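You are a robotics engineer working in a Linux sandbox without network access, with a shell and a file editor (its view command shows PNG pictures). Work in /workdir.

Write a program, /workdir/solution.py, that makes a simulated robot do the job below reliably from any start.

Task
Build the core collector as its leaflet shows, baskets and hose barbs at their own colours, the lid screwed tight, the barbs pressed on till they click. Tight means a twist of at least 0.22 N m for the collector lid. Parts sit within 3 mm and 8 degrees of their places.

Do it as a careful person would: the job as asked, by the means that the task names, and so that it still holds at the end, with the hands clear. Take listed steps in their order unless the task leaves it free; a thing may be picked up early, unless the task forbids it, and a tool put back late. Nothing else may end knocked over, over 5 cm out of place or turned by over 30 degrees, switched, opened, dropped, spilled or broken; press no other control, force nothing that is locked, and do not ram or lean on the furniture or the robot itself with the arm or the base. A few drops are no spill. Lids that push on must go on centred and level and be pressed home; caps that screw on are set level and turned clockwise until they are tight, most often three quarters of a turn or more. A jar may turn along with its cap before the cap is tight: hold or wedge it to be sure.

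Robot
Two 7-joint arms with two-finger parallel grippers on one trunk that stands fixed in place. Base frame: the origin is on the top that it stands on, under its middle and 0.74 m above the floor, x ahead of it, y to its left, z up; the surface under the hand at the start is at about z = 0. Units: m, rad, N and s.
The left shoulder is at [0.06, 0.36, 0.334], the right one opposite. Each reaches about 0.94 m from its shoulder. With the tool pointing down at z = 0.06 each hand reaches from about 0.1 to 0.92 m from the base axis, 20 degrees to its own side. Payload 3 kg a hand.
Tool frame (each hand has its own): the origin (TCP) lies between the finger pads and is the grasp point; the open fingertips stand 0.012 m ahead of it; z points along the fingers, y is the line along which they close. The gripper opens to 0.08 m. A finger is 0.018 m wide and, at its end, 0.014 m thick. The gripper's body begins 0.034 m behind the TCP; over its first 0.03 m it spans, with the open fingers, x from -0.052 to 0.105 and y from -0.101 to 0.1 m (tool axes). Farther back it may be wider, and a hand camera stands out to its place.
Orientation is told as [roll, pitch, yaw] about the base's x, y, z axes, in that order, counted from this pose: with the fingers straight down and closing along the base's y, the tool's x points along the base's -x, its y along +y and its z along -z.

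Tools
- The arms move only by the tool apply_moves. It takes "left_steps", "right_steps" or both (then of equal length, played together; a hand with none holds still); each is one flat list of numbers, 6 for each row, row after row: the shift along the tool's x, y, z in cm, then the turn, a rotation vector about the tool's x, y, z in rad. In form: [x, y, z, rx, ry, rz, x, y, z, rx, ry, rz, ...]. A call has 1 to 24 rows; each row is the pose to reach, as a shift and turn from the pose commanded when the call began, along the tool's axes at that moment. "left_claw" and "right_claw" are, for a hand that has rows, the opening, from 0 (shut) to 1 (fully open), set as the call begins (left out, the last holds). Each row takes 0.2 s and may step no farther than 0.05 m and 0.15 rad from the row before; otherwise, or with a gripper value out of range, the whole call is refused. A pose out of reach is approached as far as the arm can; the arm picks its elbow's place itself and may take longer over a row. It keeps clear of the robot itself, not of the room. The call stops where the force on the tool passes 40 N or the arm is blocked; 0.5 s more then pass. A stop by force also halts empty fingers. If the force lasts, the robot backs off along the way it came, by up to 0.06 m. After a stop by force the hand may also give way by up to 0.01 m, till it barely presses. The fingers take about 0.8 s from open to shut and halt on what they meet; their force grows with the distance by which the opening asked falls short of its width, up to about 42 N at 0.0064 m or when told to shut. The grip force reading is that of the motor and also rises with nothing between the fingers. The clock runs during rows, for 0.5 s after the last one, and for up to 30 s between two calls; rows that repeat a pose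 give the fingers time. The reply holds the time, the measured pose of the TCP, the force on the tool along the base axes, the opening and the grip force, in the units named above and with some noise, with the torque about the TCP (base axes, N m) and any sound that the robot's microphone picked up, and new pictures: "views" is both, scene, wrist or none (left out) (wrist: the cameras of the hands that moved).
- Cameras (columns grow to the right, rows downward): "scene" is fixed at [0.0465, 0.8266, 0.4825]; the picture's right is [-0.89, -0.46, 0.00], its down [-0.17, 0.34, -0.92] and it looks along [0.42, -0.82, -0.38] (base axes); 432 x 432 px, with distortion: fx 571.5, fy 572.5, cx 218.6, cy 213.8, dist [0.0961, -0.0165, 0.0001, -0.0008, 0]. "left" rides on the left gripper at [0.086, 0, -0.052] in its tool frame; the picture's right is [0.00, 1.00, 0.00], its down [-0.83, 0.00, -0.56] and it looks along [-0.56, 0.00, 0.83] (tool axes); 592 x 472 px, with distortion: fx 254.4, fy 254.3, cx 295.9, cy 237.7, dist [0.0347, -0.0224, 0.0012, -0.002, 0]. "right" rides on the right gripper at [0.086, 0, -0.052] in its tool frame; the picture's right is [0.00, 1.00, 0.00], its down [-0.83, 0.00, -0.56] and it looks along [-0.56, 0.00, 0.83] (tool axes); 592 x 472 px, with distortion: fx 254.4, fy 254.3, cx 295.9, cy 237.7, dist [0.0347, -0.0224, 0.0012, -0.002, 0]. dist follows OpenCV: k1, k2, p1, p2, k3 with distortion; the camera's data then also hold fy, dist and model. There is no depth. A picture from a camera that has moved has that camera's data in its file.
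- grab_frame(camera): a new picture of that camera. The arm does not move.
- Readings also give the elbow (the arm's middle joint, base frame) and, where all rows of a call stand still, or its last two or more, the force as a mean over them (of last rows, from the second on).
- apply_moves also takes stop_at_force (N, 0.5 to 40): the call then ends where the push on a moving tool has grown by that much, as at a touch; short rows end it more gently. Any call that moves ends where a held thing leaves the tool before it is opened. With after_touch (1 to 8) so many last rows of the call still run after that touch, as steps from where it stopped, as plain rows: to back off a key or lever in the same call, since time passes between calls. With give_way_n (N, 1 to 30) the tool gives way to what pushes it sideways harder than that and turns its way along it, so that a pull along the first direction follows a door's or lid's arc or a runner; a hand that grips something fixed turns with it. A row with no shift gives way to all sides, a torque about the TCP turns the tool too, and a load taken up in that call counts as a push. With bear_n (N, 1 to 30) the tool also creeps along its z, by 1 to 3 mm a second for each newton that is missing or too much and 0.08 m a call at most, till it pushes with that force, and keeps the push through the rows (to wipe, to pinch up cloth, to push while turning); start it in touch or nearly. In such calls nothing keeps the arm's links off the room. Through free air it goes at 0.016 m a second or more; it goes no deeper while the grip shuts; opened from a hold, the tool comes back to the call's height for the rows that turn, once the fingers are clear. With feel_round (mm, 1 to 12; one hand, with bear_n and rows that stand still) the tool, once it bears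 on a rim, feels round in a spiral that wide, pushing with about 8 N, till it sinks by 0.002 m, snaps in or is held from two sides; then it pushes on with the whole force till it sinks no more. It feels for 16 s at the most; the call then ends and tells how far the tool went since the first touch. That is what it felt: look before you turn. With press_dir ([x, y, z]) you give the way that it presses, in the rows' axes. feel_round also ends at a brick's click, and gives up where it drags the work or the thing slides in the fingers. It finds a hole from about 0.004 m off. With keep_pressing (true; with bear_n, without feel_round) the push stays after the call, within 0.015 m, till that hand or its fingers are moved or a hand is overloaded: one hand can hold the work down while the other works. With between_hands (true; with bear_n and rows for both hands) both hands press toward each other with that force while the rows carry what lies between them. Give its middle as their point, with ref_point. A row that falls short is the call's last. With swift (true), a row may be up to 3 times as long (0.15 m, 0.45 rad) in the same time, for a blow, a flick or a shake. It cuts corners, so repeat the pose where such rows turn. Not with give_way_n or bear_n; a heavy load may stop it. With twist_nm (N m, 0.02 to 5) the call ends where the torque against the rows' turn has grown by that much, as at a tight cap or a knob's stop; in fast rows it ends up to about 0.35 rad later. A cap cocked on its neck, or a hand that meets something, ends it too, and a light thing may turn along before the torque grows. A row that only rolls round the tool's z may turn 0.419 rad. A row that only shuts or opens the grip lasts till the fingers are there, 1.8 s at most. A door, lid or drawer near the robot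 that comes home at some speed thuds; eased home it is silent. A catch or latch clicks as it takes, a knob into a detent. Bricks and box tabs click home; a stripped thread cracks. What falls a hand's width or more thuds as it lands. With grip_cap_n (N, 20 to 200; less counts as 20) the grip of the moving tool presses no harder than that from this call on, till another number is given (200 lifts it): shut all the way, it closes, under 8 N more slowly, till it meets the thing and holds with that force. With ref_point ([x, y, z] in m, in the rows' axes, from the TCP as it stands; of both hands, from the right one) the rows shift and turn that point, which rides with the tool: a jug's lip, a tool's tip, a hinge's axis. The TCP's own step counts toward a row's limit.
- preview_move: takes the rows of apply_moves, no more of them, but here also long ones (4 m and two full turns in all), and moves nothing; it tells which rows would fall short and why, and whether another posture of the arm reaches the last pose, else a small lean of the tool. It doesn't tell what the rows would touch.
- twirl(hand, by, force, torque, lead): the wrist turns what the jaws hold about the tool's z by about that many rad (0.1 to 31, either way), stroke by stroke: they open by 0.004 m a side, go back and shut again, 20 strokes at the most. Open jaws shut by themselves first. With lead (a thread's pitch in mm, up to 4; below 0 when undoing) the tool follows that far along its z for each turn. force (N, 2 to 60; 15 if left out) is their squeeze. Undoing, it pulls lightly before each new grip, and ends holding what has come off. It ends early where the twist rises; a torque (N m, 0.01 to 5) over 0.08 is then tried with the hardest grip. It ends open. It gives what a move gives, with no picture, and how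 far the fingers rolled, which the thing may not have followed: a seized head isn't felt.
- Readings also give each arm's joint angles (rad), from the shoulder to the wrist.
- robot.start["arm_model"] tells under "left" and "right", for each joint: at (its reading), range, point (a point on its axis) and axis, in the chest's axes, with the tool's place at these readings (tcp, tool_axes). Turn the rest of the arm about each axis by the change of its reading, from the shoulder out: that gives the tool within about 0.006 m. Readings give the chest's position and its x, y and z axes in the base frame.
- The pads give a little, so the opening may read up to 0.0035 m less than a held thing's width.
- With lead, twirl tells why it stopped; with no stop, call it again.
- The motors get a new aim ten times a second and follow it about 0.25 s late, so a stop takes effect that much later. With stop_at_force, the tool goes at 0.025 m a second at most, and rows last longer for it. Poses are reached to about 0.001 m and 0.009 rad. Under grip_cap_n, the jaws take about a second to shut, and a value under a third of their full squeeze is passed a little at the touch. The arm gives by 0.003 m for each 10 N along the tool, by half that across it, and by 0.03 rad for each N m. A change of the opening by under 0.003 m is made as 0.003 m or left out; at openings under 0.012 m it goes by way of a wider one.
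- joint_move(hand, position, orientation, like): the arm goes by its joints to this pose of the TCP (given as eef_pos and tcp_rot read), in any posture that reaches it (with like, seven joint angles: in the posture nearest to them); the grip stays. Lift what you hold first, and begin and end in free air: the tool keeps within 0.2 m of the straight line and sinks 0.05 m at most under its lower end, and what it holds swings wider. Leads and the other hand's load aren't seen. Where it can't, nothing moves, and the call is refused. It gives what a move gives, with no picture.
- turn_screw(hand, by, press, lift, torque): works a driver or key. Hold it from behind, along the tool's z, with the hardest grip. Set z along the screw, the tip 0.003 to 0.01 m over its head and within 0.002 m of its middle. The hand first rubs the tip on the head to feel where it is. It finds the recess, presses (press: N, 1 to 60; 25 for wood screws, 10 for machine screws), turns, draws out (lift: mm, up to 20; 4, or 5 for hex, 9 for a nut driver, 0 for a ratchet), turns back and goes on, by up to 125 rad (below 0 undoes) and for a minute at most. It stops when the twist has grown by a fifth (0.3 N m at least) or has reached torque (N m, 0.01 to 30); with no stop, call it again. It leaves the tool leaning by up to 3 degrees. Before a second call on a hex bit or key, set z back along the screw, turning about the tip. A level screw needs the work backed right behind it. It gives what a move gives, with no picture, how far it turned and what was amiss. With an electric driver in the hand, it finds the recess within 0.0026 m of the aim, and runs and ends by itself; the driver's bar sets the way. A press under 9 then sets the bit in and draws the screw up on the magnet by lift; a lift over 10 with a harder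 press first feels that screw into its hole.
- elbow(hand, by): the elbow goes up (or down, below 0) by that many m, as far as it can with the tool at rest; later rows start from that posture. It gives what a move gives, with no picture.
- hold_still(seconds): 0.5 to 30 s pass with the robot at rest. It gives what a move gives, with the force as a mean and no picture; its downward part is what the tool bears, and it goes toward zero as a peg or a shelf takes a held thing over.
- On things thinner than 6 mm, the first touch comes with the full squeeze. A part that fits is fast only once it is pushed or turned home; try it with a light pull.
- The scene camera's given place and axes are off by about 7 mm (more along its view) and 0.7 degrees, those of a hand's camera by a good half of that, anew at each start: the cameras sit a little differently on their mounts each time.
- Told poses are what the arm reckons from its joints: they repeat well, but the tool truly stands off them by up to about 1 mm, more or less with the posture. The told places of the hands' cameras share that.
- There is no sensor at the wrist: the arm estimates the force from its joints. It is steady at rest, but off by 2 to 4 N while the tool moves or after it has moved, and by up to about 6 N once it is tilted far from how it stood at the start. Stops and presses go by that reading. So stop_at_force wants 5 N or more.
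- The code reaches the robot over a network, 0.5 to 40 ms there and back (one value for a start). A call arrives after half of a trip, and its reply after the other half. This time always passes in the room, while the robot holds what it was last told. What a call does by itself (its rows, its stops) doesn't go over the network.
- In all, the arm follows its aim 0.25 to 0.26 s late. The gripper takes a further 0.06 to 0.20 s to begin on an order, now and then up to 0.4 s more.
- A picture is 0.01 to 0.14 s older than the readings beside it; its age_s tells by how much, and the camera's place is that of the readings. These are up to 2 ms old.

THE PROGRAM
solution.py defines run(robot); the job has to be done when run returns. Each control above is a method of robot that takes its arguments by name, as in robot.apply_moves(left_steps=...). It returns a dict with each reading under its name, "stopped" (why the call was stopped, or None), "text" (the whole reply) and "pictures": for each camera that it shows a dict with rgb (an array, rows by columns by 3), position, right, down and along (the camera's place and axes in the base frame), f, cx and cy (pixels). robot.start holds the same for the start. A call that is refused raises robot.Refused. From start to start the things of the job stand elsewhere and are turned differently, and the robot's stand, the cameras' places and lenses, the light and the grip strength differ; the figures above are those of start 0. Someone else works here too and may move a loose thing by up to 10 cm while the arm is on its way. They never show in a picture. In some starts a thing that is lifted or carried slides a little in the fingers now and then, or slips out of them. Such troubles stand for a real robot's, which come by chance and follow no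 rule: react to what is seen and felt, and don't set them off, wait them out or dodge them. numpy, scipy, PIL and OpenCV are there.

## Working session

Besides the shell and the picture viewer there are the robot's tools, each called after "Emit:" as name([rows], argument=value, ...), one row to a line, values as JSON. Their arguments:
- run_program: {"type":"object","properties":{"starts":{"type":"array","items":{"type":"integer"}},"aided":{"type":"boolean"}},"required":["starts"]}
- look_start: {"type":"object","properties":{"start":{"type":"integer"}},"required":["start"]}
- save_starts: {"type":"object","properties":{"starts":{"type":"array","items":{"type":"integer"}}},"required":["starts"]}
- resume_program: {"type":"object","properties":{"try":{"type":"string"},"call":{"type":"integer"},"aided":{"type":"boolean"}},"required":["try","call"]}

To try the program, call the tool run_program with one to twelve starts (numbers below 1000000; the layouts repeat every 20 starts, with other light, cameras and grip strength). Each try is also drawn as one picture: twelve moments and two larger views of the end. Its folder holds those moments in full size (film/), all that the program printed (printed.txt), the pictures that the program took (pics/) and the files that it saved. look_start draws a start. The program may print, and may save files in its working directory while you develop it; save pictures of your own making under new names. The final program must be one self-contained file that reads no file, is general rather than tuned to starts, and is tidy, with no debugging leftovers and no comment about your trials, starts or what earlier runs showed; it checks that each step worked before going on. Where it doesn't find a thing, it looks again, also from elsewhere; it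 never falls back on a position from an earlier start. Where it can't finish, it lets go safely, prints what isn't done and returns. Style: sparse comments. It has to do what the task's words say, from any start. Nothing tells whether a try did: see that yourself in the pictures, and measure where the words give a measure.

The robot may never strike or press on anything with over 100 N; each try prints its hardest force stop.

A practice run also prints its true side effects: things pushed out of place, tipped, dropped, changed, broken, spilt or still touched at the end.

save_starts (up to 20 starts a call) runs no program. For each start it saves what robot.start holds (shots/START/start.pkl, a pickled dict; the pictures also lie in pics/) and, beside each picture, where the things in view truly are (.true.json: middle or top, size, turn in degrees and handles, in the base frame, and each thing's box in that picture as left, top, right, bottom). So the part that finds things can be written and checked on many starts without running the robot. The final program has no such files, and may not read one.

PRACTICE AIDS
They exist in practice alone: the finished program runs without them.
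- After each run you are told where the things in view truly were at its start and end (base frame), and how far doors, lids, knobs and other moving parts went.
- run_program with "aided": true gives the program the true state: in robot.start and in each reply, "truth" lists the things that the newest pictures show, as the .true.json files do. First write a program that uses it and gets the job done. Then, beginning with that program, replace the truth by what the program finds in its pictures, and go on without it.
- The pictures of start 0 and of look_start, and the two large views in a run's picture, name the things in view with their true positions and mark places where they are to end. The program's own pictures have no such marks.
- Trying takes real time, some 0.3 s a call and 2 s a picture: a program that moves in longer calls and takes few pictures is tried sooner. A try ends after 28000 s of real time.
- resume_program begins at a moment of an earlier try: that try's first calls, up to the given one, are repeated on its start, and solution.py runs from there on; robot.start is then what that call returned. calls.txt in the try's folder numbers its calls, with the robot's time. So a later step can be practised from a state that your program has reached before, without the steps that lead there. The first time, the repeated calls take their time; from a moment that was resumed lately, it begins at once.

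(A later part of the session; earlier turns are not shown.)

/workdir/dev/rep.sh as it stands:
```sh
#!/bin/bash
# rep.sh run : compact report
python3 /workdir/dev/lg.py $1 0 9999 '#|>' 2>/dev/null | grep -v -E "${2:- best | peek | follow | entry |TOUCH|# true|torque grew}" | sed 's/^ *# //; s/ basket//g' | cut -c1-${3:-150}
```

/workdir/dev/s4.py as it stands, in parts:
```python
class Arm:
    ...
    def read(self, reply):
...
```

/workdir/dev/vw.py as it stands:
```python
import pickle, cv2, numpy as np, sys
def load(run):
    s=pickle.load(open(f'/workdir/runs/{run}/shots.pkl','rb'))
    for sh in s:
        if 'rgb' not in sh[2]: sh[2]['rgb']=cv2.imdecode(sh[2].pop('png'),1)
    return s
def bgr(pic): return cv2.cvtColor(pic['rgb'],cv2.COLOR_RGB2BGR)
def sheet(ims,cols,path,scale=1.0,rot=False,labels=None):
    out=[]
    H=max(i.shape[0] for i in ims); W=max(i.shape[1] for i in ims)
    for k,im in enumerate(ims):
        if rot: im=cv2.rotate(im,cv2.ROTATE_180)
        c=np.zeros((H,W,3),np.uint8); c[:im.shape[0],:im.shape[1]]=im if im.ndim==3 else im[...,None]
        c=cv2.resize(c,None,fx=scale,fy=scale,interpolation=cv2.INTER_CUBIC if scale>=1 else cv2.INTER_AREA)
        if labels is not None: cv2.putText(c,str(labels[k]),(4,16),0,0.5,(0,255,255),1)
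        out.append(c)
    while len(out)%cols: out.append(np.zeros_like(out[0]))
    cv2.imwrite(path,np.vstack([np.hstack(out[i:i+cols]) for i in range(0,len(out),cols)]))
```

```bash
cd /workdir/dev; ls /workdir; ls /workdir/tries 2>/dev/null | tail -20; cat lg.py; ./rep.sh 018_start7 | head -230
```

```text
__pycache__
dev
pics
runs
shots
solution.py
start0
v
import sys,re
run=sys.argv[1]; a=int(sys.argv[2]) if len(sys.argv)>2 else 0; b=int(sys.argv[3]) if len(sys.argv)>3 else 10**9
pat=sys.argv[4] if len(sys.argv)>4 else None
n=0
for l in open(f'/workdir/runs/{run}/log.txt'):
    m=re.match(r'(\d+) ',l)
    if m: n=int(m.group(1))
    if not a<=n<=b: continue
    l=l.rstrip().replace('apply_moves ','').replace(', ',',').replace("'","").replace('{} ','').replace('right','R').replace('left','L')
    l=re.sub(r"\w joints allow a turn about the tools z of: \[[^]]*\]( \| )?",'',l)
    l=re.sub(r"name: [a-z ]*,|size: \[[^]]*\],",'',l)
    l=l.replace('the force on the tool changed by as much as was asked; the commanded pose now lies on the rows line,as far along as the tool got','TOUCH')
    l=re.sub(r'stops so far: \d+,the hardest at \d+ N( \| )?','',l)
    if l.strip()=='>': continue
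    if pat and not re.search(pat,l): continue
    print(l[:420])
calib L cup(220.0,-0.2,8.0 t0 |e 0.0,-0.2,0.0 T0 Y0) [-0.1,-1.5,0.2,-0.2,7.3,-5.9] 0.994
calib R cup(219.9,-0.0,8.0 t0 |e -0.1,-0.0,0.0 T0 Y0) [5.3,-0.6,1.6,-2.4,7.9,4.6] 0.997
plan sieve(172.4,229.0,8.0 t0 |e 0.4,0.0,0.0 T0) R 6.7 [0.0,0.0,21.9] 0.04 goal [219.9,-0.0,20.0]
hold sieve(181.0,21.9,87.8 t0 |e -0.1,-0.1,-0.2 T0) fit sieve(180.5,22.2,88.1 t1 |e -0.7,0.2,0.1 T0) [0.93,0.93] 1.4 [-0.6,0.0,-0.1]
hold sieve(219.7,-0.2,78.0 t0 |e -0.3,-0.2,0.0 T0) fit sieve(219.3,-0.0,78.3 t1 |e -0.8,0.0,0.3 T0) [0.91,0.91] 1.4 [-0.5,0.1,-0.2]
sunk sieve(219.1,0.8,19.6 t0 |e 0.1,0.8,-0.4 T0) [0.3,-1.5,0.8]
plan carousel(364.4,285.8,8.0 t0 y116 |e 0.4,-0.2,-0.5 T0 Y116) R 1.7 [0.0,0.0,20.5] 0.04 goal [220.0,0.1,42.0]
hold carousel(242.8,39.7,87.7 t0 y0 |e -0.1,0.7,0.2 T0 Y0) fit carousel(242.7,39.4,87.8 t0 y0 |e -0.2,0.3,0.3 T0 Y0) [1.0,1.0] 0.3 [0.3,-0.1,-0.1]
hold carousel(219.4,0.2,78.0 t0 y0 |e -0.7,0.3,0.5 T0 Y0) fit carousel(219.4,0.2,78.1 t0 y0 |e -0.7,0.3,0.6 T0 Y0) [1.0,1.0] 0.1 [0.0,0.0,-0.0]
sunk carousel(220.5,0.4,42.4 t0 y0 |e 0.4,0.4,-0.1 T0 Y0) [-1.0,-2.8,5.5]
sits carousel(220.0,0.7,42.1 t0 y0 |e -0.0,-0.3,-0.4 T0 Y0) [0.0,0.6,0.1] 1.0 0.96
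plan yellow(272.1,-112.9,8.0 t0 |e 0.1,0.1,0.0 T0) L 2.8 [0.0,0.0,45.0] 0.03 goal [251.1,18.1,24.0]
hold yellow(252.4,17.4,86.2 t0 |e -0.6,0.4,0.2 T1) fit yellow(252.3,16.7,86.3 t1 |e -0.7,-0.1,0.3 T1) [1.0,0.98] 1.5 [-0.5,0.6,-0.1]
hold yellow(250.9,17.4,57.3 t0 |e -0.1,0.4,0.3 T1) fit yellow(250.8,16.6,57.4 t1 |e -0.1,-0.1,0.4 T1) [1.0,1.0] 1.6 [-0.5,0.6,-0.1]
sunk yellow(251.0,18.1,24.0 t0 |e 0.0,0.0,-0.0 T0) [1.6,1.5,3.1]
sits yellow(251.6,18.1,23.9 t1 |e 0.4,-0.2,-0.1 T0) [-0.0,-0.2,-0.1] 1.0 0.39
plan orange(356.2,170.0,8.0 t0 |e 0.2,0.0,0.0 T0) L 3.0 [0.0,0.0,45.0] 0.03 goal [251.4,-18.0,24.0]
hold orange(251.9,-17.7,86.4 t0 |e -0.0,0.4,0.4 T0) fit orange(252.6,-18.1,86.4 t1 |e 0.4,0.2,0.4 T0) [1.0,1.0] 1.4 [-0.6,0.6,-0.0]
hold orange(250.9,-18.1,56.9 t0 |e -0.1,-0.2,-0.1 T1) fit orange(251.5,-18.6,56.9 t1 |e 0.3,-0.4,-0.1 T1) [0.98,0.98] 1.3 [-0.6,0.5,0.0]
sunk orange(250.8,-18.0,24.1 t0 |e -0.2,0.0,0.1 T1) [2.1,1.7,1.5]
sits yellow(251.2,17.7,24.0 t0 |e 0.2,-0.4,0.0 T0) [-0.4,-0.1,0.0] 1.0 0.39
sits orange(250.9,-18.7,24.1 t1 |e 0.2,-0.3,0.1 T0) [-0.4,0.1,0.1] 1.0 0.38
plan red(340.1,-19.9,8.0 t0 |e 0.1,0.1,0.0 T0) L 2.1 [0.0,0.0,45.0] 0.03 goal [220.4,-36.3,24.0]
hold red(221.3,-35.9,86.4 t0 |e 0.3,-0.9,-0.6 T1) fit red(220.9,-35.5,86.9 t1 |e 0.1,-0.6,-0.1 T1) [1.0,1.0] 1.3 [0.3,-0.5,-0.5]
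hold red(220.3,-36.4,56.1 t0 |e 0.3,-0.4,0.1 T1) fit red(219.8,-36.6,56.4 t1 |e 0.0,-0.6,0.4 T1) [0.98,0.98] 1.3 [-0.3,-0.5,-0.3]
sunk red(220.0,-35.3,23.8 t0 |e 0.0,-0.3,-0.2 T1) [0.7,1.5,2.9]
sits yellow(251.2,17.7,23.6 t0 |e 0.2,-0.2,-0.4 T0) [0.1,-0.7,-0.4] 1.0 0.38
sits orange(251.4,-17.6,23.8 t0 |e 0.3,0.3,-0.2 T0) [0.1,-0.3,-0.2] 1.0 0.38
sits red(218.9,-35.2,23.9 t1 |e -0.8,-0.1,-0.1 T0) [-0.9,0.4,-0.1] 1.0 0.4
plan purple(340.1,20.0,8.0 t0 |e 0.1,-0.0,0.0 T0) L 2.4 [0.0,0.0,45.0] 0.03 goal [188.8,-17.6,24.0]
hold purple(189.6,-18.1,86.4 t0 |e 0.6,-0.2,-0.6 T0) fit purple(189.4,-18.7,86.4 t0 |e 0.3,-0.6,-0.6 T0) [1.0,1.0] 1.1 [-0.3,0.5,0.0]
hold purple(189.6,-18.1,57.0 t0 |e -0.4,0.1,0.0 T1) fit purple(189.4,-18.4,56.9 t0 |e -0.6,-0.2,-0.1 T1) [1.0,1.0] 0.7 [-0.3,0.3,0.1]
sunk purple(188.5,-18.5,24.0 t0 |e 0.5,-0.3,0.0 T1) [1.6,1.6,4.1]
sits yellow(251.1,17.7,23.8 t0 |e 0.1,-0.2,-0.2 T0) [0.2,-0.1,-0.2] 1.0 0.29
sits orange(251.3,-17.7,24.0 t0 |e 0.3,0.2,0.0 T0) [0.5,0.4,0.0] 1.0 0.33
sits red(220.2,-34.3,24.1 t2 |e -0.1,0.0,0.1 T0) [0.3,1.1,0.1] 0.98 0.39
sits purple(189.5,-19.5,24.0 t2 |e 0.2,-0.8,-0.0 T0) [0.7,-0.8,-0.0] 0.94 0.4
plan blue(340.1,-60.6,8.0 t0 |e 0.1,-0.6,0.0 T0) L 2.4 [0.0,0.0,45.0] 0.03 goal [188.6,18.0,24.0]
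hold blue(189.0,17.1,86.8 t0 |e -0.0,0.1,-0.2 T0) fit blue(188.4,17.2,87.2 t1 |e -0.1,0.3,0.2 T0) [0.97,0.97] 1.8 [0.5,-0.3,-0.4]
hold blue(188.7,18.4,57.4 t0 |e -0.3,0.3,0.4 T0) fit blue(188.6,18.0,57.5 t0 |e -0.4,0.1,0.5 T0) [0.95,0.95] 0.7 [-0.2,-0.3,-0.1]
sunk blue(188.4,18.5,24.0 t0 |e 0.4,0.5,-0.0 T0) [-0.5,1.9,1.7]
sits yellow(250.8,19.0,24.0 t2 |e -0.0,0.3,-0.0 T0) [-0.4,0.6,-0.0] 1.0 0.31
sits orange(252.0,-19.6,24.1 t3 |e 0.6,-0.6,0.1 T0) [0.2,-0.3,0.1] 1.0 0.3
sits red(219.1,-37.9,24.0 t4 |e -0.5,-1.5,-0.0 T0) [-0.7,-0.2,-0.0] 0.97 0.29
sits purple(187.8,-17.5,24.1 t2 |e -0.6,-0.2,0.0 T0) [-0.7,0.2,0.0] 0.73 0.38
sits blue(187.6,17.4,23.9 t1 |e 0.0,-0.2,-0.1 T0) [-1.0,0.2,-0.1] 1.0 0.39
plan green(340.2,59.9,8.0 t0 |e 0.2,-0.1,0.0 T0) L 3.0 [0.0,0.0,45.0] 0.03 goal [220.2,35.6,24.0]
hold green(220.1,34.4,85.9 t0 |e -0.0,-0.6,-0.1 T1) fit green(220.0,34.9,86.9 t0 |e 0.1,-0.2,0.9 T1) [0.98,0.98] 2.9 [0.5,0.2,-1.0]
hold green(220.3,35.6,57.7 t0 |e 0.2,-0.4,-0.3 T1) fit green(220.2,36.4,58.5 t2 |e 0.0,-0.1,0.5 T1) [0.95,0.95] 2.6 [0.8,0.4,-0.8]
sunk green(220.5,35.9,23.9 t0 |e -0.4,-0.1,-0.1 T1) [0.8,0.2,-0.8]
sits yellow(250.9,16.9,24.0 t1 |e 0.0,-0.5,-0.0 T0) [-0.5,-0.0,-0.0] 1.0 0.39
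sits orange(251.6,-18.8,24.2 t2 |e 0.4,-0.2,0.2 T0) [0.2,0.3,0.2] 1.0 0.41
sits red(217.9,-37.3,24.1 t4 |e -0.9,-0.0,0.0 T0) [-0.8,0.2,0.0] 0.91 0.09
sits purple(189.9,-19.3,24.5 t3 |e 0.4,-0.4,0.4 T0) [0.6,-0.4,0.4] 0.95 0.33
sits blue(188.4,17.6,24.1 t1 |e -0.4,0.1,0.1 T0) [-0.6,0.0,0.1] 1.0 0.38
sits green(218.7,35.7,23.8 t3 |e -1.3,0.0,-0.2 T0) [-0.8,0.3,-0.2] 0.86 0.38
plan ring(215.2,-204.9,8.0 t0 |e 0.2,0.1,0.0 T0) L 1.7 [44.0,44.0,16.0] 0.02 goal [220.2,-0.2,55.0]
hold ring(219.5,-45.6,86.7 t0 |e -0.4,0.4,-0.3 T0) fit ring(220.0,-46.1,86.6 t0 |e 0.0,-0.1,-0.4 T0) [1.0,0.99] 1.9 [-0.5,0.4,0.1]
hold ring(219.7,-0.1,64.4 t0 |e -0.3,-0.1,-0.6 T0) fit ring(219.8,-0.0,64.4 t0 |e -0.2,-0.0,-0.6 T0) [0.97,0.98] 0.3 [0.1,0.1,0.0]
sunk ring(219.9,-0.3,51.1 t0 |e -0.1,-0.3,0.1 T0) [-0.6,2.7,6.1]
sits ring(220.0,-0.3,37.5 t1 |e 0.0,-0.3,-0.5 T0) [-0.0,-0.1,-0.5] 0.97 0.45
plan lid(375.7,-205.1,8.0 t0 y-1 |e 0.7,-0.1,0.0 T0 Y0) R 5.0 [0.0,0.0,50.5] 0.048 goal [220.0,-0.2,51.0]
hold lid(191.2,-33.4,84.4 t0 y156 |e 0.1,-0.2,-0.6 T1 Y156) fit lid(191.5,-36.2,86.3 t3 y158 |e 0.7,-1.6,1.2 T1 Y156) [0.53,0.55] 6.6 [-2.0,2.2,-1.8]
hold lid(219.5,0.1,63.9 t0 y156 |e 0.5,-0.9,0.9 T3 Y154) fit lid(219.3,2.2,62.1 t3 y155 |e -0.0,-0.1,-0.9 T3 Y154) [0.65,0.65] 5.1 [1.2,-1.5,1.9]
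sunk lid(219.3,-0.7,50.2 t0 y156 |e -0.6,-0.6,-0.8 T0 Y155) [-0.6,-1.8,-1.4]
stroke 208 True 0 [-3.7,-4.3,1.9]
stroke 388 True 0 [-7.5,-0.9,1.0]
stroke 523 True 0 [0.6,-3.6,4.4]
stroke 550 False 1 [-1.3,-1.4,1.1]
stroke 551 False 2 [1.5,-0.3,0.1]
sits lid(219.3,0.6,45.7 t0 y-30 |e -0.7,-0.4,-0.3 T0 Y-30) [-0.2,-0.1,-0.3] 0.72 0.86
plan green barb(388.6,-41.3,16.6 t90 |e 1.0,-2.8,0.6 T90) R 2.9 [-4.7,0.0,9.0] 0.03 goal [285.8,228.3,16.6]
plan green barb(286.0,228.1,16.6 t90 |e 1.3,0.8,-0.4 T88) L 3.0 [-7.2,0.0,14.2] 0.03 goal [330.0,220.0,9.9]
plan green barb(285.8,227.1,11.5 t77 |e 0.7,-0.1,-1.9 T88) R 3.7 [-6.6,-0.0,14.7] 0.03 goal [300.0,220.0,16.6]
plan green barb(285.5,227.6,16.6 t90 |e 0.8,0.3,-0.4 T88) R 0.7 [-4.7,0.0,9.0] 0.03 goal [300.0,220.0,16.6]
plan green barb(300.0,219.8,16.6 t90 |e -1.3,-1.9,-0.4 T89) L 2.8 [-7.2,0.0,14.2] 0.03 goal [330.0,220.0,9.9]
plan green barb(326.3,220.0,8.0 t0 |e -3.7,0.0,-0.5 T0) R 2.2 [0.0,0.0,17.0] 0.03 goal [242.6,40.5,82.0]
hold green barb(244.0,40.9,112.1 t0 |e -0.0,-0.1,-0.4 T0) fit green barb(243.4,40.8,112.6 t5 |e -1.4,-1.3,0.0 T0) [0.9,0.93] 3.4 [0.5,0.3,-0.5]
hold green barb(243.7,40.8,101.7 t0 |e -0.3,-0.2,0.2 T0) fit green barb(244.2,41.9,101.0 t3 |e -0.1,0.2,-0.5 T0) [0.88,0.84] 3.0 [-1.1,0.4,0.7]
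sunk green barb(243.9,40.5,91.9 t0 |e -0.0,0.5,0.4 T2) [0.8,-0.3,0.4]
sunk green barb(243.9,40.9,91.6 t0 |e -0.0,-0.1,0.1 T3) [-0.9,-1.2,1.3]
sunk green barb(243.1,40.7,82.0 t0 |e 0.1,-0.3,-0.5 T1) [-3.4,-5.5,2.9]
pressed green barb(243.1,40.7,82.0 t0 |e 0.1,-0.3,-0.5 T1) [-3.0,-5.4,5.6] True
sits green barb(242.9,40.3,82.3 t1 |e -0.3,-0.7,-0.2 T0) [-0.2,-0.1,0.3] 0.94 0.32
plan blue barb(400.3,29.9,8.0 t0 |e 0.3,-0.1,-0.5 T0) R 1.9 [0.0,0.0,17.0] 0.03 goal [196.6,-39.1,82.0]
hold blue barb(196.8,-38.2,111.9 t0 |e -0.2,-0.2,-0.6 T0) fit blue barb(197.6,-37.6,111.9 t3 |e -0.1,-0.1,-0.6 T0) [0.88,0.89] 1.7 [-1.0,-0.2,-0.0]
hold blue barb(196.6,-39.4,102.2 t0 |e -0.4,0.6,-0.3 T0) fit blue barb(196.5,-39.4,102.3 t1 |e -0.3,0.6,-0.2 T0) [0.83,0.86] 0.7 [0.1,0.1,-0.1]
sunk blue barb(196.9,-38.6,83.2 t0 |e -0.1,0.4,-0.3 T0) [0.6,-0.8,2.0]
      > heard: snap | stopped in row 11 (R hand): the force on the tool passed its limit at 54 N (the readings are from after the stop); the commanded
pressed blue barb(197.9,-37.7,77.6 t0 |e 0.9,1.3,-4.9 T0) [-0.1,-2.1,5.1] True
sits blue barb(196.5,-40.4,82.3 t1 |e 0.3,0.3,-0.2 T0) [0.2,0.1,0.3] 0.9 0.29
stroke 5 False 1 [-2.6,-0.4,0.1]
stroke 6 False 2 [-2.5,0.3,0.2]
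```

```bash
cd /workdir/dev; grep -n "pressed" /workdir/runs/018_start7/log.txt; python3 - <<'E'
import re
L=open('/workdir/runs/018_start7/log.txt').read().split('\n')
idx=[i for i,l in enumerate(L) if 'pressed' in l]
for i in idx:
    for l in L[i-14:i+6]:
        print(re.sub(r' q\[.*','',l.replace(', ',','))[:420])
    print('------')
E
```

```text
1218:   # pressed green barb(243.1,40.7,82.0 t0 |e 0.1,-0.3,-0.5 T1) [-3.0,-5.4,5.6] True
1299:   # pressed blue barb(197.9,-37.7,77.6 t0 |e 0.9,1.3,-4.9 T0) [-0.1,-2.1,5.1] True
483 t724.0 apply_moves right rows2 {'stop_at_force': 8} p[0.2444,0.0421,0.112] r[0.0,0.002,0.782] F[-1.8,-0.2,-0.3] M[-0.05,-0.35,-0.1] w0.016 g31.9
      > right joints allow a turn about the tool's z of: [1.571,-4.887]
   # entry green barb(244.1,41.9,94.0 t0 |e 0.2,-0.1,0.5 T3) aim [243.8,41.5,82.0]
484 picture 113 right peek
   # peek green barb(244.1,41.9,94.0 t0 |e 0.2,-0.1,0.5 T3)
485 t726.7 apply_moves right rows9 {'stop_at_force': 12} p[0.2433,0.0409,0.1] r[-0.007,-0.005,0.782] F[0.1,-1.7,-0.4] M[-0.01,0.06,-0.14] w0.016 g31.7
      > right joints allow a turn about the tool's z of: [1.571,-4.887] | heard: snap | stopped in row 9 (right hand): the force on the tool changed by as much as was asked; the commanded pose now lies on the row's line,as far along as the tool got
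486 t727.4 apply_moves right rows1 {'stop_at_force': 12} p[0.2433,0.0409,0.1] r[-0.003,0.0,0.791] F[-3.4,-5.5,2.9] M[-0.03,-0.07,-0.1] w0.016 g32.1
      > right joints allow a turn about the tool's z of: [1.571,-4.887]
   # sunk green barb(243.1,40.7,82.0 t0 |e 0.1,-0.3,-0.5 T1) [-3.4,-5.5,2.9]
487 picture 114 right peek
   # peek green barb(243.1,40.7,82.0 t0 |e 0.1,-0.3,-0.5 T1)
488 t730.0 apply_moves right rows18 {'stop_at_force': 28} p[0.2433,0.0409,0.1] r[-0.003,0.0,0.791] F[-3.0,-5.4,5.6] M[-0.05,0.11,-0.16] w0.016 g32.0
      > right joints allow a turn about the tool's z of: [1.571,-4.887] | stopped in row 10 (right hand): the force on the tool changed by as much as was asked; the commanded pose now lies on the row's line,as far along as the tool got
   # pressed green barb(243.1,40.7,82.0 t0 |e 0.1,-0.3,-0.5 T1) [-3.0,-5.4,5.6] True
489 t730.7 apply_moves right rows1 {} p[0.2434,0.0408,0.1] r[-0.003,0.002,0.791] F[-2.4,-4.2,-0.1] M[-0.07,0.0,-0.16] w0.016 g32.1
      > right joints allow a turn about the tool's z of: [1.571,-4.887]
490 t732.4 apply_moves right rows2 {'right_claw': 0.325} p[0.2433,0.0408,0.1] r[-0.003,0.0,0.791] F[0.7,-0.9,1.3] M[-0.08,0.08,-0.17] w0.0258 g0.2
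      > right joints allow a turn about the tool's z of: [1.571,-4.887]
491 t734.0 apply_moves right rows5 {} p[0.2444,0.0428,0.1259] r[-0.003,-0.002,0.791] F[-0.7,-2.0,-0.5] M[0.12,-0.07,-0.18] w0.0258 g0.0
------
515 t764.7 apply_moves right rows1 {'stop_at_force': 8} p[0.197,-0.0381,0.1121] r[0.001,0.0,0.792] F[1.8,-1.9,0.1] M[0.02,0.14,-0.15] w0.0162 g31.9
      > right joints allow a turn about the tool's z of: [2.443,-3.84]
   # entry blue barb(196.7,-38.4,94.3 t0 |e -0.3,-0.4,-0.2 T0) aim [196.4,-39.0,82.0]
516 picture 121 right peek
   # peek blue barb(196.7,-38.4,94.3 t0 |e -0.3,-0.4,-0.2 T0)
517 t767.2 apply_moves right rows9 {'stop_at_force': 12} p[0.197,-0.0388,0.101] r[0.001,0.0,0.792] F[0.6,-0.4,0.9] M[-0.07,0.04,-0.04] w0.0162 g31.9
      > right joints allow a turn about the tool's z of: [2.443,-3.84] | stopped in row 9 (right hand): the force on the tool changed by as much as was asked; the commanded pose now lies on the row's line,as far along as the tool got
518 t768.2 apply_moves right rows2 {'stop_at_force': 12} p[0.1972,-0.0383,0.101] r[0.002,0.0,0.791] F[0.6,-0.8,2.0] M[-0.05,0.06,-0.06] w0.0162 g32.1
      > right joints allow a turn about the tool's z of: [2.443,-3.84] | stopped in row 2 (right hand): the force on the tool changed by as much as was asked; the commanded pose now lies on the row's line,as far along as the tool got
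   # sunk blue barb(196.9,-38.6,83.2 t0 |e -0.1,0.4,-0.3 T0) [0.6,-0.8,2.0]
519 picture 122 right peek
   # peek blue barb(196.9,-38.6,83.2 t0 |e -0.1,0.4,-0.3 T0)
520 t770.9 apply_moves right rows18 {'stop_at_force': 28} p[0.1982,-0.0374,0.0954] r[0.0,-0.002,0.794] F[-0.1,-2.1,5.1] M[-0.07,0.01,0.0] w0.0162 g32.1
      > right joints allow a turn about the tool's z of: [2.443,-3.84] | heard: snap | stops so far: 1,the hardest at 54 N | stopped in row 11 (right hand): the force on the tool passed its limit at 54 N (the readings are from after the stop); the commanded pose is now the measured one
   # pressed blue barb(197.9,-37.7,77.6 t0 |e 0.9,1.3,-4.9 T0) [-0.1,-2.1,5.1] True
521 t771.6 apply_moves right rows1 {} p[0.1979,-0.0395,0.0952] r[0.002,-0.003,0.791] F[2.9,2.9,-10.0] M[0.07,-0.07,-0.08] w0.0162 g32.3
      > right joints allow a turn about the tool's z of: [2.443,-3.84] | stops so far: 1,the hardest at 54 N
522 t773.2 apply_moves right rows2 {'right_claw': 0.325} p[0.1979,-0.0395,0.0951] r[0.002,-0.001,0.792] F[1.1,-0.6,1.3] M[-0.06,0.02,-0.08] w0.0262 g0.1
      > right joints allow a turn about the tool's z of: [2.443,-3.84] | stops so far: 1,the hardest at 54 N
523 t774.7 apply_moves right rows5 {} p[0.198,-0.038,0.122] r[0.002,-0.001,0.792] F[-1.9,-1.8,-0.4] M[0.03,-0.19,-0.06] w0.0262 g0.0
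------
```

```bash
cd /workdir/dev; python3 - <<'E'
import re
L=open('/workdir/runs/018_start4/log.txt').read().split('\n')
i=[i for i,l in enumerate(L) if 'plan lid' in l][0]
j=[i for i,l in enumerate(L) if 'TROUBLE lid' in l][0]
for l in L[i:j+1]:
    if 'picture' in l: continue
    l=re.sub(r' q\[.*','',l.replace(', ',',')).replace('apply_moves ','')
    l=l.replace("the force on the tool changed by as much as was asked; the commanded pose now lies on the rows' line,as far along as the tool got",'TOUCH')
    print(l[:260])
E
```

```text
   # plan lid(424.4,-205.7,8.0 t0 y0 |e -0.6,-0.7,0.0 T0 Y0) right 4.7 [0.0,0.0,50.5] 0.048 goal [269.8,-0.6,51.0]
340 t471.0 left rows3 {} p[0.2692,-0.0003,0.1996] r[-0.002,0.002,-1.365] F[-0.8,1.8,-0.1] M[-0.1,-0.11,0.05] w0.0117 g0.1
      > left joints allow a turn about the tool's z of: [3.142,-3.142]
341 t474.2 left rows13 {} p[0.4399,0.4205,0.3203] r[-0.002,-0.002,0.202] F[0.0,0.3,-1.4] M[0.04,-0.02,-0.06] w0.0117 g0.0
      > left joints allow a turn about the tool's z of: [4.538,-2.967]
342 t476.9 left rows7 {} p[0.3324,0.699,0.3211] r[0.003,-0.002,0.896] F[-1.0,0.5,0.5] M[-0.05,-0.15,-0.05] w0.0117 g0.0
      > left joints allow a turn about the tool's z of: [4.363,-2.793]
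343 t479.0 right rows7 {} p[0.4397,-0.4191,0.3191] r[0.0,-0.002,-0.201] F[-1.5,1.2,-1.2] M[-0.21,-0.21,-0.1] w0.0221 g0.0
      > right joints allow a turn about the tool's z of: [2.967,-4.538]
344 t481.9 right rows12 {'right_claw': 0.6} p[0.4238,-0.2062,0.1643] r[-0.001,0.002,1.262] F[-0.9,0.0,-1.1] M[-0.02,-0.26,-0.17] w0.0481 g0.1
      > right joints allow a turn about the tool's z of: [2.967,-2.793]
345 t482.6 right rows1 {'views': 'wrist'} p[0.4237,-0.2065,0.1644] r[-0.002,0.0,1.258] F[-0.9,0.0,-1.2] M[-0.03,-0.26,-0.17] w0.0481 g0.0
      > right joints allow a turn about the tool's z of: [2.967,-2.793]
346 t483.9 right rows4 {} p[0.4241,-0.2056,0.0984] r[0.0,0.002,1.265] F[-0.6,0.2,-0.8] M[-0.07,-0.06,0.0] w0.0481 g0.1
      > right joints allow a turn about the tool's z of: [2.967,-2.793]
347 t484.6 right rows1 {'views': 'wrist'} p[0.4241,-0.2058,0.0986] r[0.0,0.002,1.265] F[-0.5,0.1,-1.1] M[-0.05,-0.02,0.0] w0.0481 g0.1
      > right joints allow a turn about the tool's z of: [2.967,-2.793]
   # best lid(424.8,-205.4,8.0 t0 y-0 |e -0.2,-0.4,0.0 T0 Y0) 0.78
348 t485.6 right rows1 {} p[0.4252,-0.2057,0.0987] r[0.002,0.002,1.252] F[-0.4,0.7,-1.2] M[-0.09,0.02,-0.04] w0.0481 g0.0
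      > right joints allow a turn about the tool's z of: [2.967,-2.793]
349 t487.7 right rows8 {'stop_at_force': 8} p[0.4245,-0.205,0.068] r[0.002,0.002,1.252] F[0.1,0.8,-1.1] M[-0.31,0.1,0.09] w0.0481 g0.1
      > right joints allow a turn about the tool's z of: [3.665,-3.665]
350 t489.2 right rows5 {'stop_at_force': 7.0} p[0.425,-0.2048,0.0585] r[0.005,-0.005,1.251] F[-0.3,0.1,-0.4] M[-0.06,0.0,0.07] w0.0481 g0.0
      > right joints allow a turn about the tool's z of: [3.84,-3.665]
351 t490.5 right rows2 {'right_claw': 0.0} p[0.425,-0.2057,0.0586] r[0.005,-0.005,1.251] F[-1.3,-0.2,-1.7] M[-0.04,-0.06,-0.02] w0.0317 g32.4
      > right joints allow a turn about the tool's z of: [3.84,-3.665]
352 t491.8 right rows4 {} p[0.4252,-0.2054,0.0887] r[0.005,-0.005,1.251] F[0.9,1.5,-3.4] M[-0.24,0.1,-0.12] w0.0317 g31.8
      > right joints allow a turn about the tool's z of: [3.665,-3.665]
353 t493.0 right rows3 {} p[0.4246,-0.2058,0.1365] r[0.005,-0.005,1.251] F[-0.4,0.8,-4.5] M[-0.3,-0.12,0.03] w0.0317 g31.8
      > right joints allow a turn about the tool's z of: [2.967,-2.793]
354 t497.7 right rows21 {} p[0.2393,-0.0333,0.135] r[0.011,-0.002,-2.309] F[-0.2,0.6,-2.1] M[-0.06,0.05,-0.19] w0.0317 g31.8
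      > right joints allow a turn about the tool's z of: [5.061,-0.698]
355 t498.4 right rows1 {'views': 'wrist'} p[0.2396,-0.0334,0.1355] r[0.011,-0.002,-2.302] F[-0.5,1.1,-2.4] M[-0.08,-0.03,-0.14] w0.0317 g32.5
      > right joints allow a turn about the tool's z of: [5.061,-0.698]
   # hold lid(239.8,-33.7,84.9 t0 y156 |e -0.4,-0.6,-0.1 T1 Y156) fit lid(239.3,-35.0,83.9 t1 y157 |e -0.7,-1.6,-1.1 T1 Y156) [0.57,0.6] 2.1 [-1.3,0.6,1.0]
   # follow cup(270.2,-0.9,8.0 t0 |e 0.2,-0.9,0.0 T0 Y0) 0.96 0.35
356 t499.8 right rows4 {} p[0.2709,-0.0003,0.1365] r[0.0,0.002,-2.32] F[-1.4,0.2,-1.4] M[-0.04,-0.1,0.06] w0.0317 g31.9
      > right joints allow a turn about the tool's z of: [4.887,-0.698]
357 t501.6 right rows6 {'stop_at_force': 8} p[0.2702,-0.0004,0.1163] r[-0.007,0.007,-2.328] F[-1.0,2.1,-2.5] M[-0.3,-0.17,-0.16] w0.0317 g31.6
      > right joints allow a turn about the tool's z of: [5.061,-0.698]
358 t502.3 right rows1 {'views': 'wrist'} p[0.2701,-0.0001,0.116] r[-0.004,0.005,-2.325] F[-1.0,2.1,-2.5] M[-0.3,-0.13,-0.1] w0.0317 g31.9
      > right joints allow a turn about the tool's z of: [5.061,-0.698]
   # hold lid(269.7,-0.7,64.5 t0 y156 |e -0.2,-1.8,-0.5 T1 Y155) fit lid(269.6,-0.2,65.0 t1 y156 |e -0.1,-1.4,0.0 T1 Y155) [0.59,0.61] 1.0 [0.3,-0.5,-0.5]
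359 t503.5 right rows3 {'stop_at_force': 8} p[0.2708,0.0006,0.1118] r[0.0,0.012,-2.325] F[-0.9,0.4,-2.0] M[-0.19,-0.08,-0.04] w0.0317 g31.7
      > right joints allow a turn about the tool's z of: [5.061,-0.698]
360 t504.4 right rows2 {'stop_at_force': 8} p[0.2707,-0.0006,0.1095] r[0.007,0.017,-2.314] F[-1.2,0.3,-1.5] M[-0.08,0.05,0.03] w0.0317 g31.7
      > right joints allow a turn about the tool's z of: [5.061,-0.698]
361 t505.3 right rows2 {'stop_at_force': 8} p[0.27,-0.0007,0.1073] r[0.002,0.012,-2.325] F[-0.3,1.4,-2.8] M[-0.1,-0.11,0.04] w0.0317 g32.0
      > right joints allow a turn about the tool's z of: [5.061,-0.698]
   # entry lid(269.6,-1.4,55.8 t0 y156 |e -0.3,-1.4,-1.2 T1 Y155) aim [270.2,-0.9,51.0]
   # peek lid(269.6,-1.4,55.8 t0 y156 |e -0.3,-1.4,-1.2 T1 Y155)
363 t506.9 right rows4 {'stop_at_force': 7} p[0.2705,0.0001,0.1029] r[0.002,0.011,-2.325] F[-1.2,0.1,-2.2] M[-0.16,-0.02,0.11] w0.0312 g32.0
      > right joints allow a turn about the tool's z of: [5.061,-0.873] | stopped in row 4 (right hand): the force on the tool changed by as much as was asked; the commanded pose now lies on the row's line,as far along as the tool got
364 t507.9 right rows1 {'stop_at_force': 7} p[0.2702,-0.0002,0.1019] r[0.009,0.012,-2.319] F[-0.7,-0.5,-0.3] M[-0.1,-0.04,0.02] w0.0312 g32.2
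      > right joints allow a turn about the tool's z of: [5.061,-0.873] | stopped in row 1 (right hand): the force on the tool changed by as much as was asked; the commanded pose now lies on the row's line,as far along as the tool got
   # sunk lid(270.1,-1.2,50.4 t0 y156 |e -0.0,-2.0,-1.6 T1 Y159) [-0.7,-0.5,-0.3]
   # peek lid(270.1,-1.2,50.4 t0 y156 |e -0.0,-2.0,-1.6 T1 Y159)
366 t513.2 right rows24 {'twist_nm': 0.3} p[0.2702,0.0003,0.1009] r[0.005,0.009,1.604] F[-0.6,1.9,-1.1] M[-0.47,-0.03,-0.22] w0.0312 g32.1
      > right joints allow a turn about the tool's z of: [2.793,-3.142]
367 t517.7 right rows14 {'twist_nm': 0.3} p[0.2713,-0.0003,0.1001] r[0.004,0.003,0.229] F[0.2,-1.2,-1.0] M[-0.1,0.32,-0.04] w0.0312 g32.1
      > right joints allow a turn about the tool's z of: [1.396,-4.538]
   # stroke 214 True 0 [0.2,-1.2,-1.0]
   # true lid [0.27,0.0,0.077] -145.0 0
   # true cup [0.27,0.0,0.038] -90.0 0
369 t518.9 right rows2 {'right_claw': 0.55} p[0.2712,-0.0002,0.1001] r[0.003,-0.007,0.229] F[-1.4,-1.2,-0.6] M[-0.04,0.04,-0.02] w0.0442 g0.0
      > right joints allow a turn about the tool's z of: [1.396,-4.538]
370 t521.8 right rows12 {} p[0.2696,-0.0001,0.0999] r[0.002,-0.004,-2.915] F[-0.6,-0.8,-1.5] M[0.03,0.03,-0.12] w0.0442 g0.2
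      > right joints allow a turn about the tool's z of: [4.538,-1.396]
371 t523.4 right rows2 {'right_claw': 0.0} p[0.2698,-0.0006,0.0999] r[0.002,-0.004,-2.915] F[-3.8,-0.7,-0.8] M[-0.29,-0.1,-0.1] w0.0312 g32.2
      > right joints allow a turn about the tool's z of: [4.538,-1.396]
372 t529.5 right rows24 {'twist_nm': 0.3} p[0.2708,0.0002,0.0988] r[0.002,-0.002,1.014] F[-1.3,0.6,-2.0] M[0.05,-0.22,0.03] w0.0312 g32.0
      > right joints allow a turn about the tool's z of: [2.793,-3.84]
373 t531.6 right rows8 {'twist_nm': 0.3} p[0.2711,-0.0003,0.0984] r[0.0,-0.002,0.222] F[3.6,1.8,-1.1] M[-0.2,0.1,-0.08] w0.0312 g32.1
      > right joints allow a turn about the tool's z of: [1.396,-4.538]
   # stroke 394 True 0 [3.6,1.8,-1.1]
   # true lid [0.27,0.0,0.075] 35.0 0
   # true cup [0.27,0.0,0.038] -90.0 0
375 t532.9 right rows2 {'right_claw': 0.55} p[0.2703,-0.0007,0.0985] r[0.0,-0.002,0.222] F[0.1,1.2,-1.4] M[-0.23,0.06,-0.15] w0.0442 g0.1
      > right joints allow a turn about the tool's z of: [1.396,-4.538]
376 t535.9 right rows12 {} p[0.2699,-0.0004,0.0981] r[-0.002,0.0,-2.916] F[-1.8,1.6,-2.7] M[-0.22,-0.2,-0.1] w0.0442 g0.0
      > right joints allow a turn about the tool's z of: [4.538,-1.396]
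377 t537.0 right rows2 {'right_claw': 0.0} p[0.27,-0.0008,0.0981] r[-0.002,-0.001,-2.918] F[-1.0,-1.0,-3.2] M[-0.2,-0.26,-0.12] w0.0312 g32.1
      > right joints allow a turn about the tool's z of: [4.538,-1.396]
378 t544.5 right rows23 {'twist_nm': 0.3} p[0.2704,0.0001,0.097] r[-0.002,0.002,1.117] F[0.1,-3.2,-1.2] M[-0.13,0.0,-0.16] w0.0312 g32.5
      > right joints allow a turn about the tool's z of: [2.269,-3.665]
   # stroke 523 True 0 [0.1,-3.2,-1.2]
   # true lid [0.27,0.0,0.074] -94.0 0
   # true cup [0.27,0.0,0.038] -90.0 0
380 t550.6 right rows24 {'twist_nm': 0.3} p[0.2706,-0.0,0.0966] r[-0.001,0.0,0.414] F[2.1,-3.3,-0.2] M[-0.24,0.16,-0.06] w0.0312 g32.5
      > right joints allow a turn about the tool's z of: [1.571,-4.363]
   # stroke 563 True 0 [2.1,-3.3,-0.2]
   # true lid [0.27,0.0,0.074] -134.0 0
   # true cup [0.27,0.0,0.038] -90.0 0
382 t552.3 right rows2 {'right_claw': 0.55} p[0.2706,-0.0,0.0966] r[-0.001,0.0,0.414] F[-0.8,-0.2,-1.9] M[-0.15,-0.03,-0.09] w0.0442 g0.2
      > right joints allow a turn about the tool's z of: [1.571,-4.363]
383 t554.9 right rows10 {} p[0.2699,0.0005,0.097] r[-0.004,-0.002,2.932] F[0.0,0.6,0.0] M[-0.16,0.06,-0.03] w0.0442 g0.1
      > right joints allow a turn about the tool's z of: [4.712,-1.92]
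384 t556.5 right rows2 {'right_claw': 0.0} p[0.2699,-0.0003,0.0968] r[-0.004,-0.002,2.932] F[0.2,0.5,0.5] M[-0.38,-0.06,-0.05] w0.0325 g31.6
      > right joints allow a turn about the tool's z of: [4.712,-1.92]
385 t561.8 right rows24 {'twist_nm': 0.3} p[0.2701,-0.0001,0.0965] r[-0.001,-0.002,2.232] F[-0.2,5.0,-1.1] M[-0.32,0.24,-0.12] w0.0325 g31.7
      > right joints allow a turn about the tool's z of: [4.014,-2.618]
   # stroke 603 True 0 [-0.2,5.0,-1.1]
   # true lid [0.27,0.0,0.073] -174.0 0
   # true cup [0.27,0.0,0.038] -90.0 0
387 t566.8 right rows24 {'twist_nm': 0.3} p[0.2703,-0.0001,0.0963] r[-0.002,-0.002,1.794] F[0.4,1.8,-0.4] M[-0.04,-0.17,0.14] w0.0325 g32.1
      > right joints allow a turn about the tool's z of: [2.967,-2.967] | stopped in row 16 (right hand): the torque grew by the amount asked; the commanded pose is now the measured one
   # stroke 629 False 1 [0.4,1.8,-0.4]
   # true lid [0.27,0.0,0.073] 161.0 0
   # true cup [0.27,0.0,0.038] -90.0 0
389 t567.9 right rows2 {'right_claw': 0.55} p[0.2703,0.0,0.0962] r[-0.002,-0.002,1.794] F[-0.2,0.8,-0.4] M[-0.1,0.13,0.17] w0.0437 g0.1
      > right joints allow a turn about the tool's z of: [2.967,-2.967]
390 t568.8 right rows2 {} p[0.2704,0.0,0.0962] r[-0.002,-0.002,1.794] F[-0.1,0.9,-0.4] M[-0.1,0.13,0.17] w0.0437 g0.0
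      > right joints allow a turn about the tool's z of: [2.967,-2.967]
391 t570.3 right rows2 {'right_claw': 0.0} p[0.2703,0.0,0.0962] r[-0.002,-0.002,1.794] F[-0.2,1.0,-0.3] M[-0.14,-0.14,0.13] w0.0325 g32.1
      > right joints allow a turn about the tool's z of: [2.967,-2.967]
392 t576.0 right rows24 {'twist_nm': 0.3} p[0.2705,-0.0004,0.096] r[0.0,-0.003,1.107] F[4.0,2.1,-1.7] M[-0.43,-0.19,0.17] w0.0312 g31.9
      > right joints allow a turn about the tool's z of: [2.269,-3.665]
   # stroke 668 True 0 [4.0,2.1,-1.7]
   # true lid [0.27,0.0,0.073] 130.0 0
   # true cup [0.27,0.0,0.038] -90.0 0
394 t577.1 right rows24 {'twist_nm': 0.3} p[0.2705,-0.0003,0.096] r[-0.002,0.0,1.065] F[-0.1,1.3,-0.4] M[-0.53,-0.34,-0.32] w0.0312 g32.1
      > right joints allow a turn about the tool's z of: [2.269,-4.363] | stopped in row 3 (right hand): the torque grew by the amount asked; the commanded pose is now the measured one
   # stroke 670 False 1 [-0.1,1.3,-0.4]
   # true lid [0.27,0.0,0.073] 129.0 0
   # true cup [0.27,0.0,0.038] -90.0 0
396 t578.2 right rows2 {'right_claw': 0.55} p[0.2705,-0.0003,0.0959] r[-0.002,0.0,1.077] F[-0.8,1.2,-0.6] M[-0.25,-0.07,-0.1] w0.0442 g0.1
      > right joints allow a turn about the tool's z of: [2.269,-4.363]
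397 t579.1 right rows2 {} p[0.2705,-0.0003,0.0959] r[-0.002,0.0,1.068] F[-0.9,0.5,-0.5] M[-0.21,-0.08,-0.12] w0.0442 g0.0
      > right joints allow a turn about the tool's z of: [2.269,-4.363]
398 t580.4 right rows2 {'right_claw': 0.0} p[0.2704,-0.0008,0.096] r[-0.002,0.0,1.067] F[-0.3,1.5,-0.7] M[-0.54,-0.56,-0.24] w0.0312 g32.1
      > right joints allow a turn about the tool's z of: [2.269,-4.363]
399 t581.2 right rows24 {'twist_nm': 0.3} p[0.2704,-0.0007,0.096] r[-0.002,0.0,1.059] F[0.1,2.0,-1.1] M[-0.47,-0.4,-0.38] w0.0312 g31.7
      > right joints allow a turn about the tool's z of: [2.269,-4.363] | stopped in row 2 (right hand): the torque grew by the amount asked; the commanded pose is now the measured one
   # stroke 671 False 2 [0.1,2.0,-1.1]
   # true lid [0.27,0.0,0.073] 129.0 0
   # true cup [0.27,0.0,0.038] -90.0 0
401 t582.4 right rows2 {'right_claw': 0.55} p[0.2704,-0.0007,0.0959] r[-0.002,0.0,1.068] F[-0.5,1.9,-1.0] M[-0.37,-0.13,-0.11] w0.0442 g0.1
      > right joints allow a turn about the tool's z of: [2.269,-4.363]
402 t584.1 right rows6 {} p[0.2701,-0.0011,0.1306] r[-0.002,0.0,1.068] F[0.1,-0.5,-0.8] M[0.06,0.09,-0.12] w0.0442 g0.0
      > right joints allow a turn about the tool's z of: [2.094,-3.491]
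403 t584.8 right rows1 {} p[0.2701,-0.001,0.1305] r[-0.002,0.0,1.068] F[-0.1,-0.5,-0.7] M[0.06,0.06,-0.11] w0.0442 g0.1
      > right joints allow a turn about the tool's z of: [2.094,-3.491]
404 t585.5 right rows1 {'views': 'wrist'} p[0.2701,-0.0011,0.1305] r[-0.002,0.0,1.068] F[0.1,-0.5,-0.9] M[0.06,0.1,-0.11] w0.0442 g0.1
      > right joints allow a turn about the tool's z of: [2.094,-3.491]
405 t588.0 right rows10 {} p[0.2707,-0.0006,0.1303] r[0.002,0.0,2.269] F[-0.1,1.2,-1.8] M[-0.2,-0.01,-0.04] w0.0442 g0.0
      > right joints allow a turn about the tool's z of: [3.316,-2.269]
406 t588.8 right rows1 {'views': 'wrist'} p[0.2706,-0.0006,0.1303] r[0.002,0.0,2.265] F[0.0,1.3,-1.8] M[-0.2,0.0,-0.04] w0.0442 g0.1
      > right joints allow a turn about the tool's z of: [3.316,-2.269]
   # follow cup(270.3,-0.9,8.0 t0 |e 0.3,-0.9,0.0 T0 Y0) 0.93 0.35
   # sits lid(268.8,-2.7,45.8 t3 y-157 |e -0.3,-1.6,-0.3 T0 Y-141) [-0.6,-0.6,-0.3] 0.29 0.91
   # TROUBLE lid it does not sit right
```

```bash
cd /workdir/dev; cat sh.py t11.py; grep -n "picture.*lid" /workdir/runs/018_start4/log.txt | head
```

```text
from vw import *
run=sys.argv[1]; ids=[int(x) for x in sys.argv[2].split(',')]
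cols=int(sys.argv[3]) if len(sys.argv)>3 else 3
k=float(sys.argv[4]) if len(sys.argv)>4 else 1
box=[int(x) for x in sys.argv[5].split(',')] if len(sys.argv)>5 else [0,0,592,472]
s=load(run)
sheet([bgr(s[i][2])[box[1]:box[3],box[0]:box[2]] for i in ids],cols,'/workdir/v/a.png',scale=k,rot=True,labels=[f'{i} {s[i][0]}' for i in ids])
from tl import *
# t11 run mountside ids  : draw the true bodies named in the tags
import re
run=sys.argv[1]; s=load(run); log=open(f'/workdir/runs/{run}/log.txt').read()
M={('left' if a=='left' else 'right'):np.array(eval(b))/1e3 for a,b in re.findall(r'# calib (\w+) .*?(\[[^]]*\])',log)}
G={x[1]:white_balance(view(x)) for x in s[:2]}
def V(i): return view(s[i],M[s[i][1]],G[s[i][1]])
if __name__=='__main__':
    ims=[]
    for i in map(int,sys.argv[2].split(',')):
        T=truth(s[i][4]); n=sys.argv[3] if len(sys.argv)>3 else s[i][0].split(' ',1)[1]
        ims.append(draw(V(i),[T[n]],list(T.values()),k=400))
    sheet(ims,3,'/workdir/v/a.png',labels=[f'{i} {s[int(i)][0]}' for i in sys.argv[2].split(',')])
891:345 picture 86 right near lid
896:347 picture 87 right near lid
914:355 picture 88 right off lid
923:358 picture 89 right over lid
1037:404 picture 101 right done lid
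1042:406 picture 102 right done lid
1060:413 picture 103 left done lid
1063:414 picture 104 right done lid
1077:418 picture 105 right near lid
1082:420 picture 106 right near lid
```

```bash
cd /workdir/dev; python3 sh.py 018_start4 87,89,101,102 2 1.5
```

```text
(no output)
```

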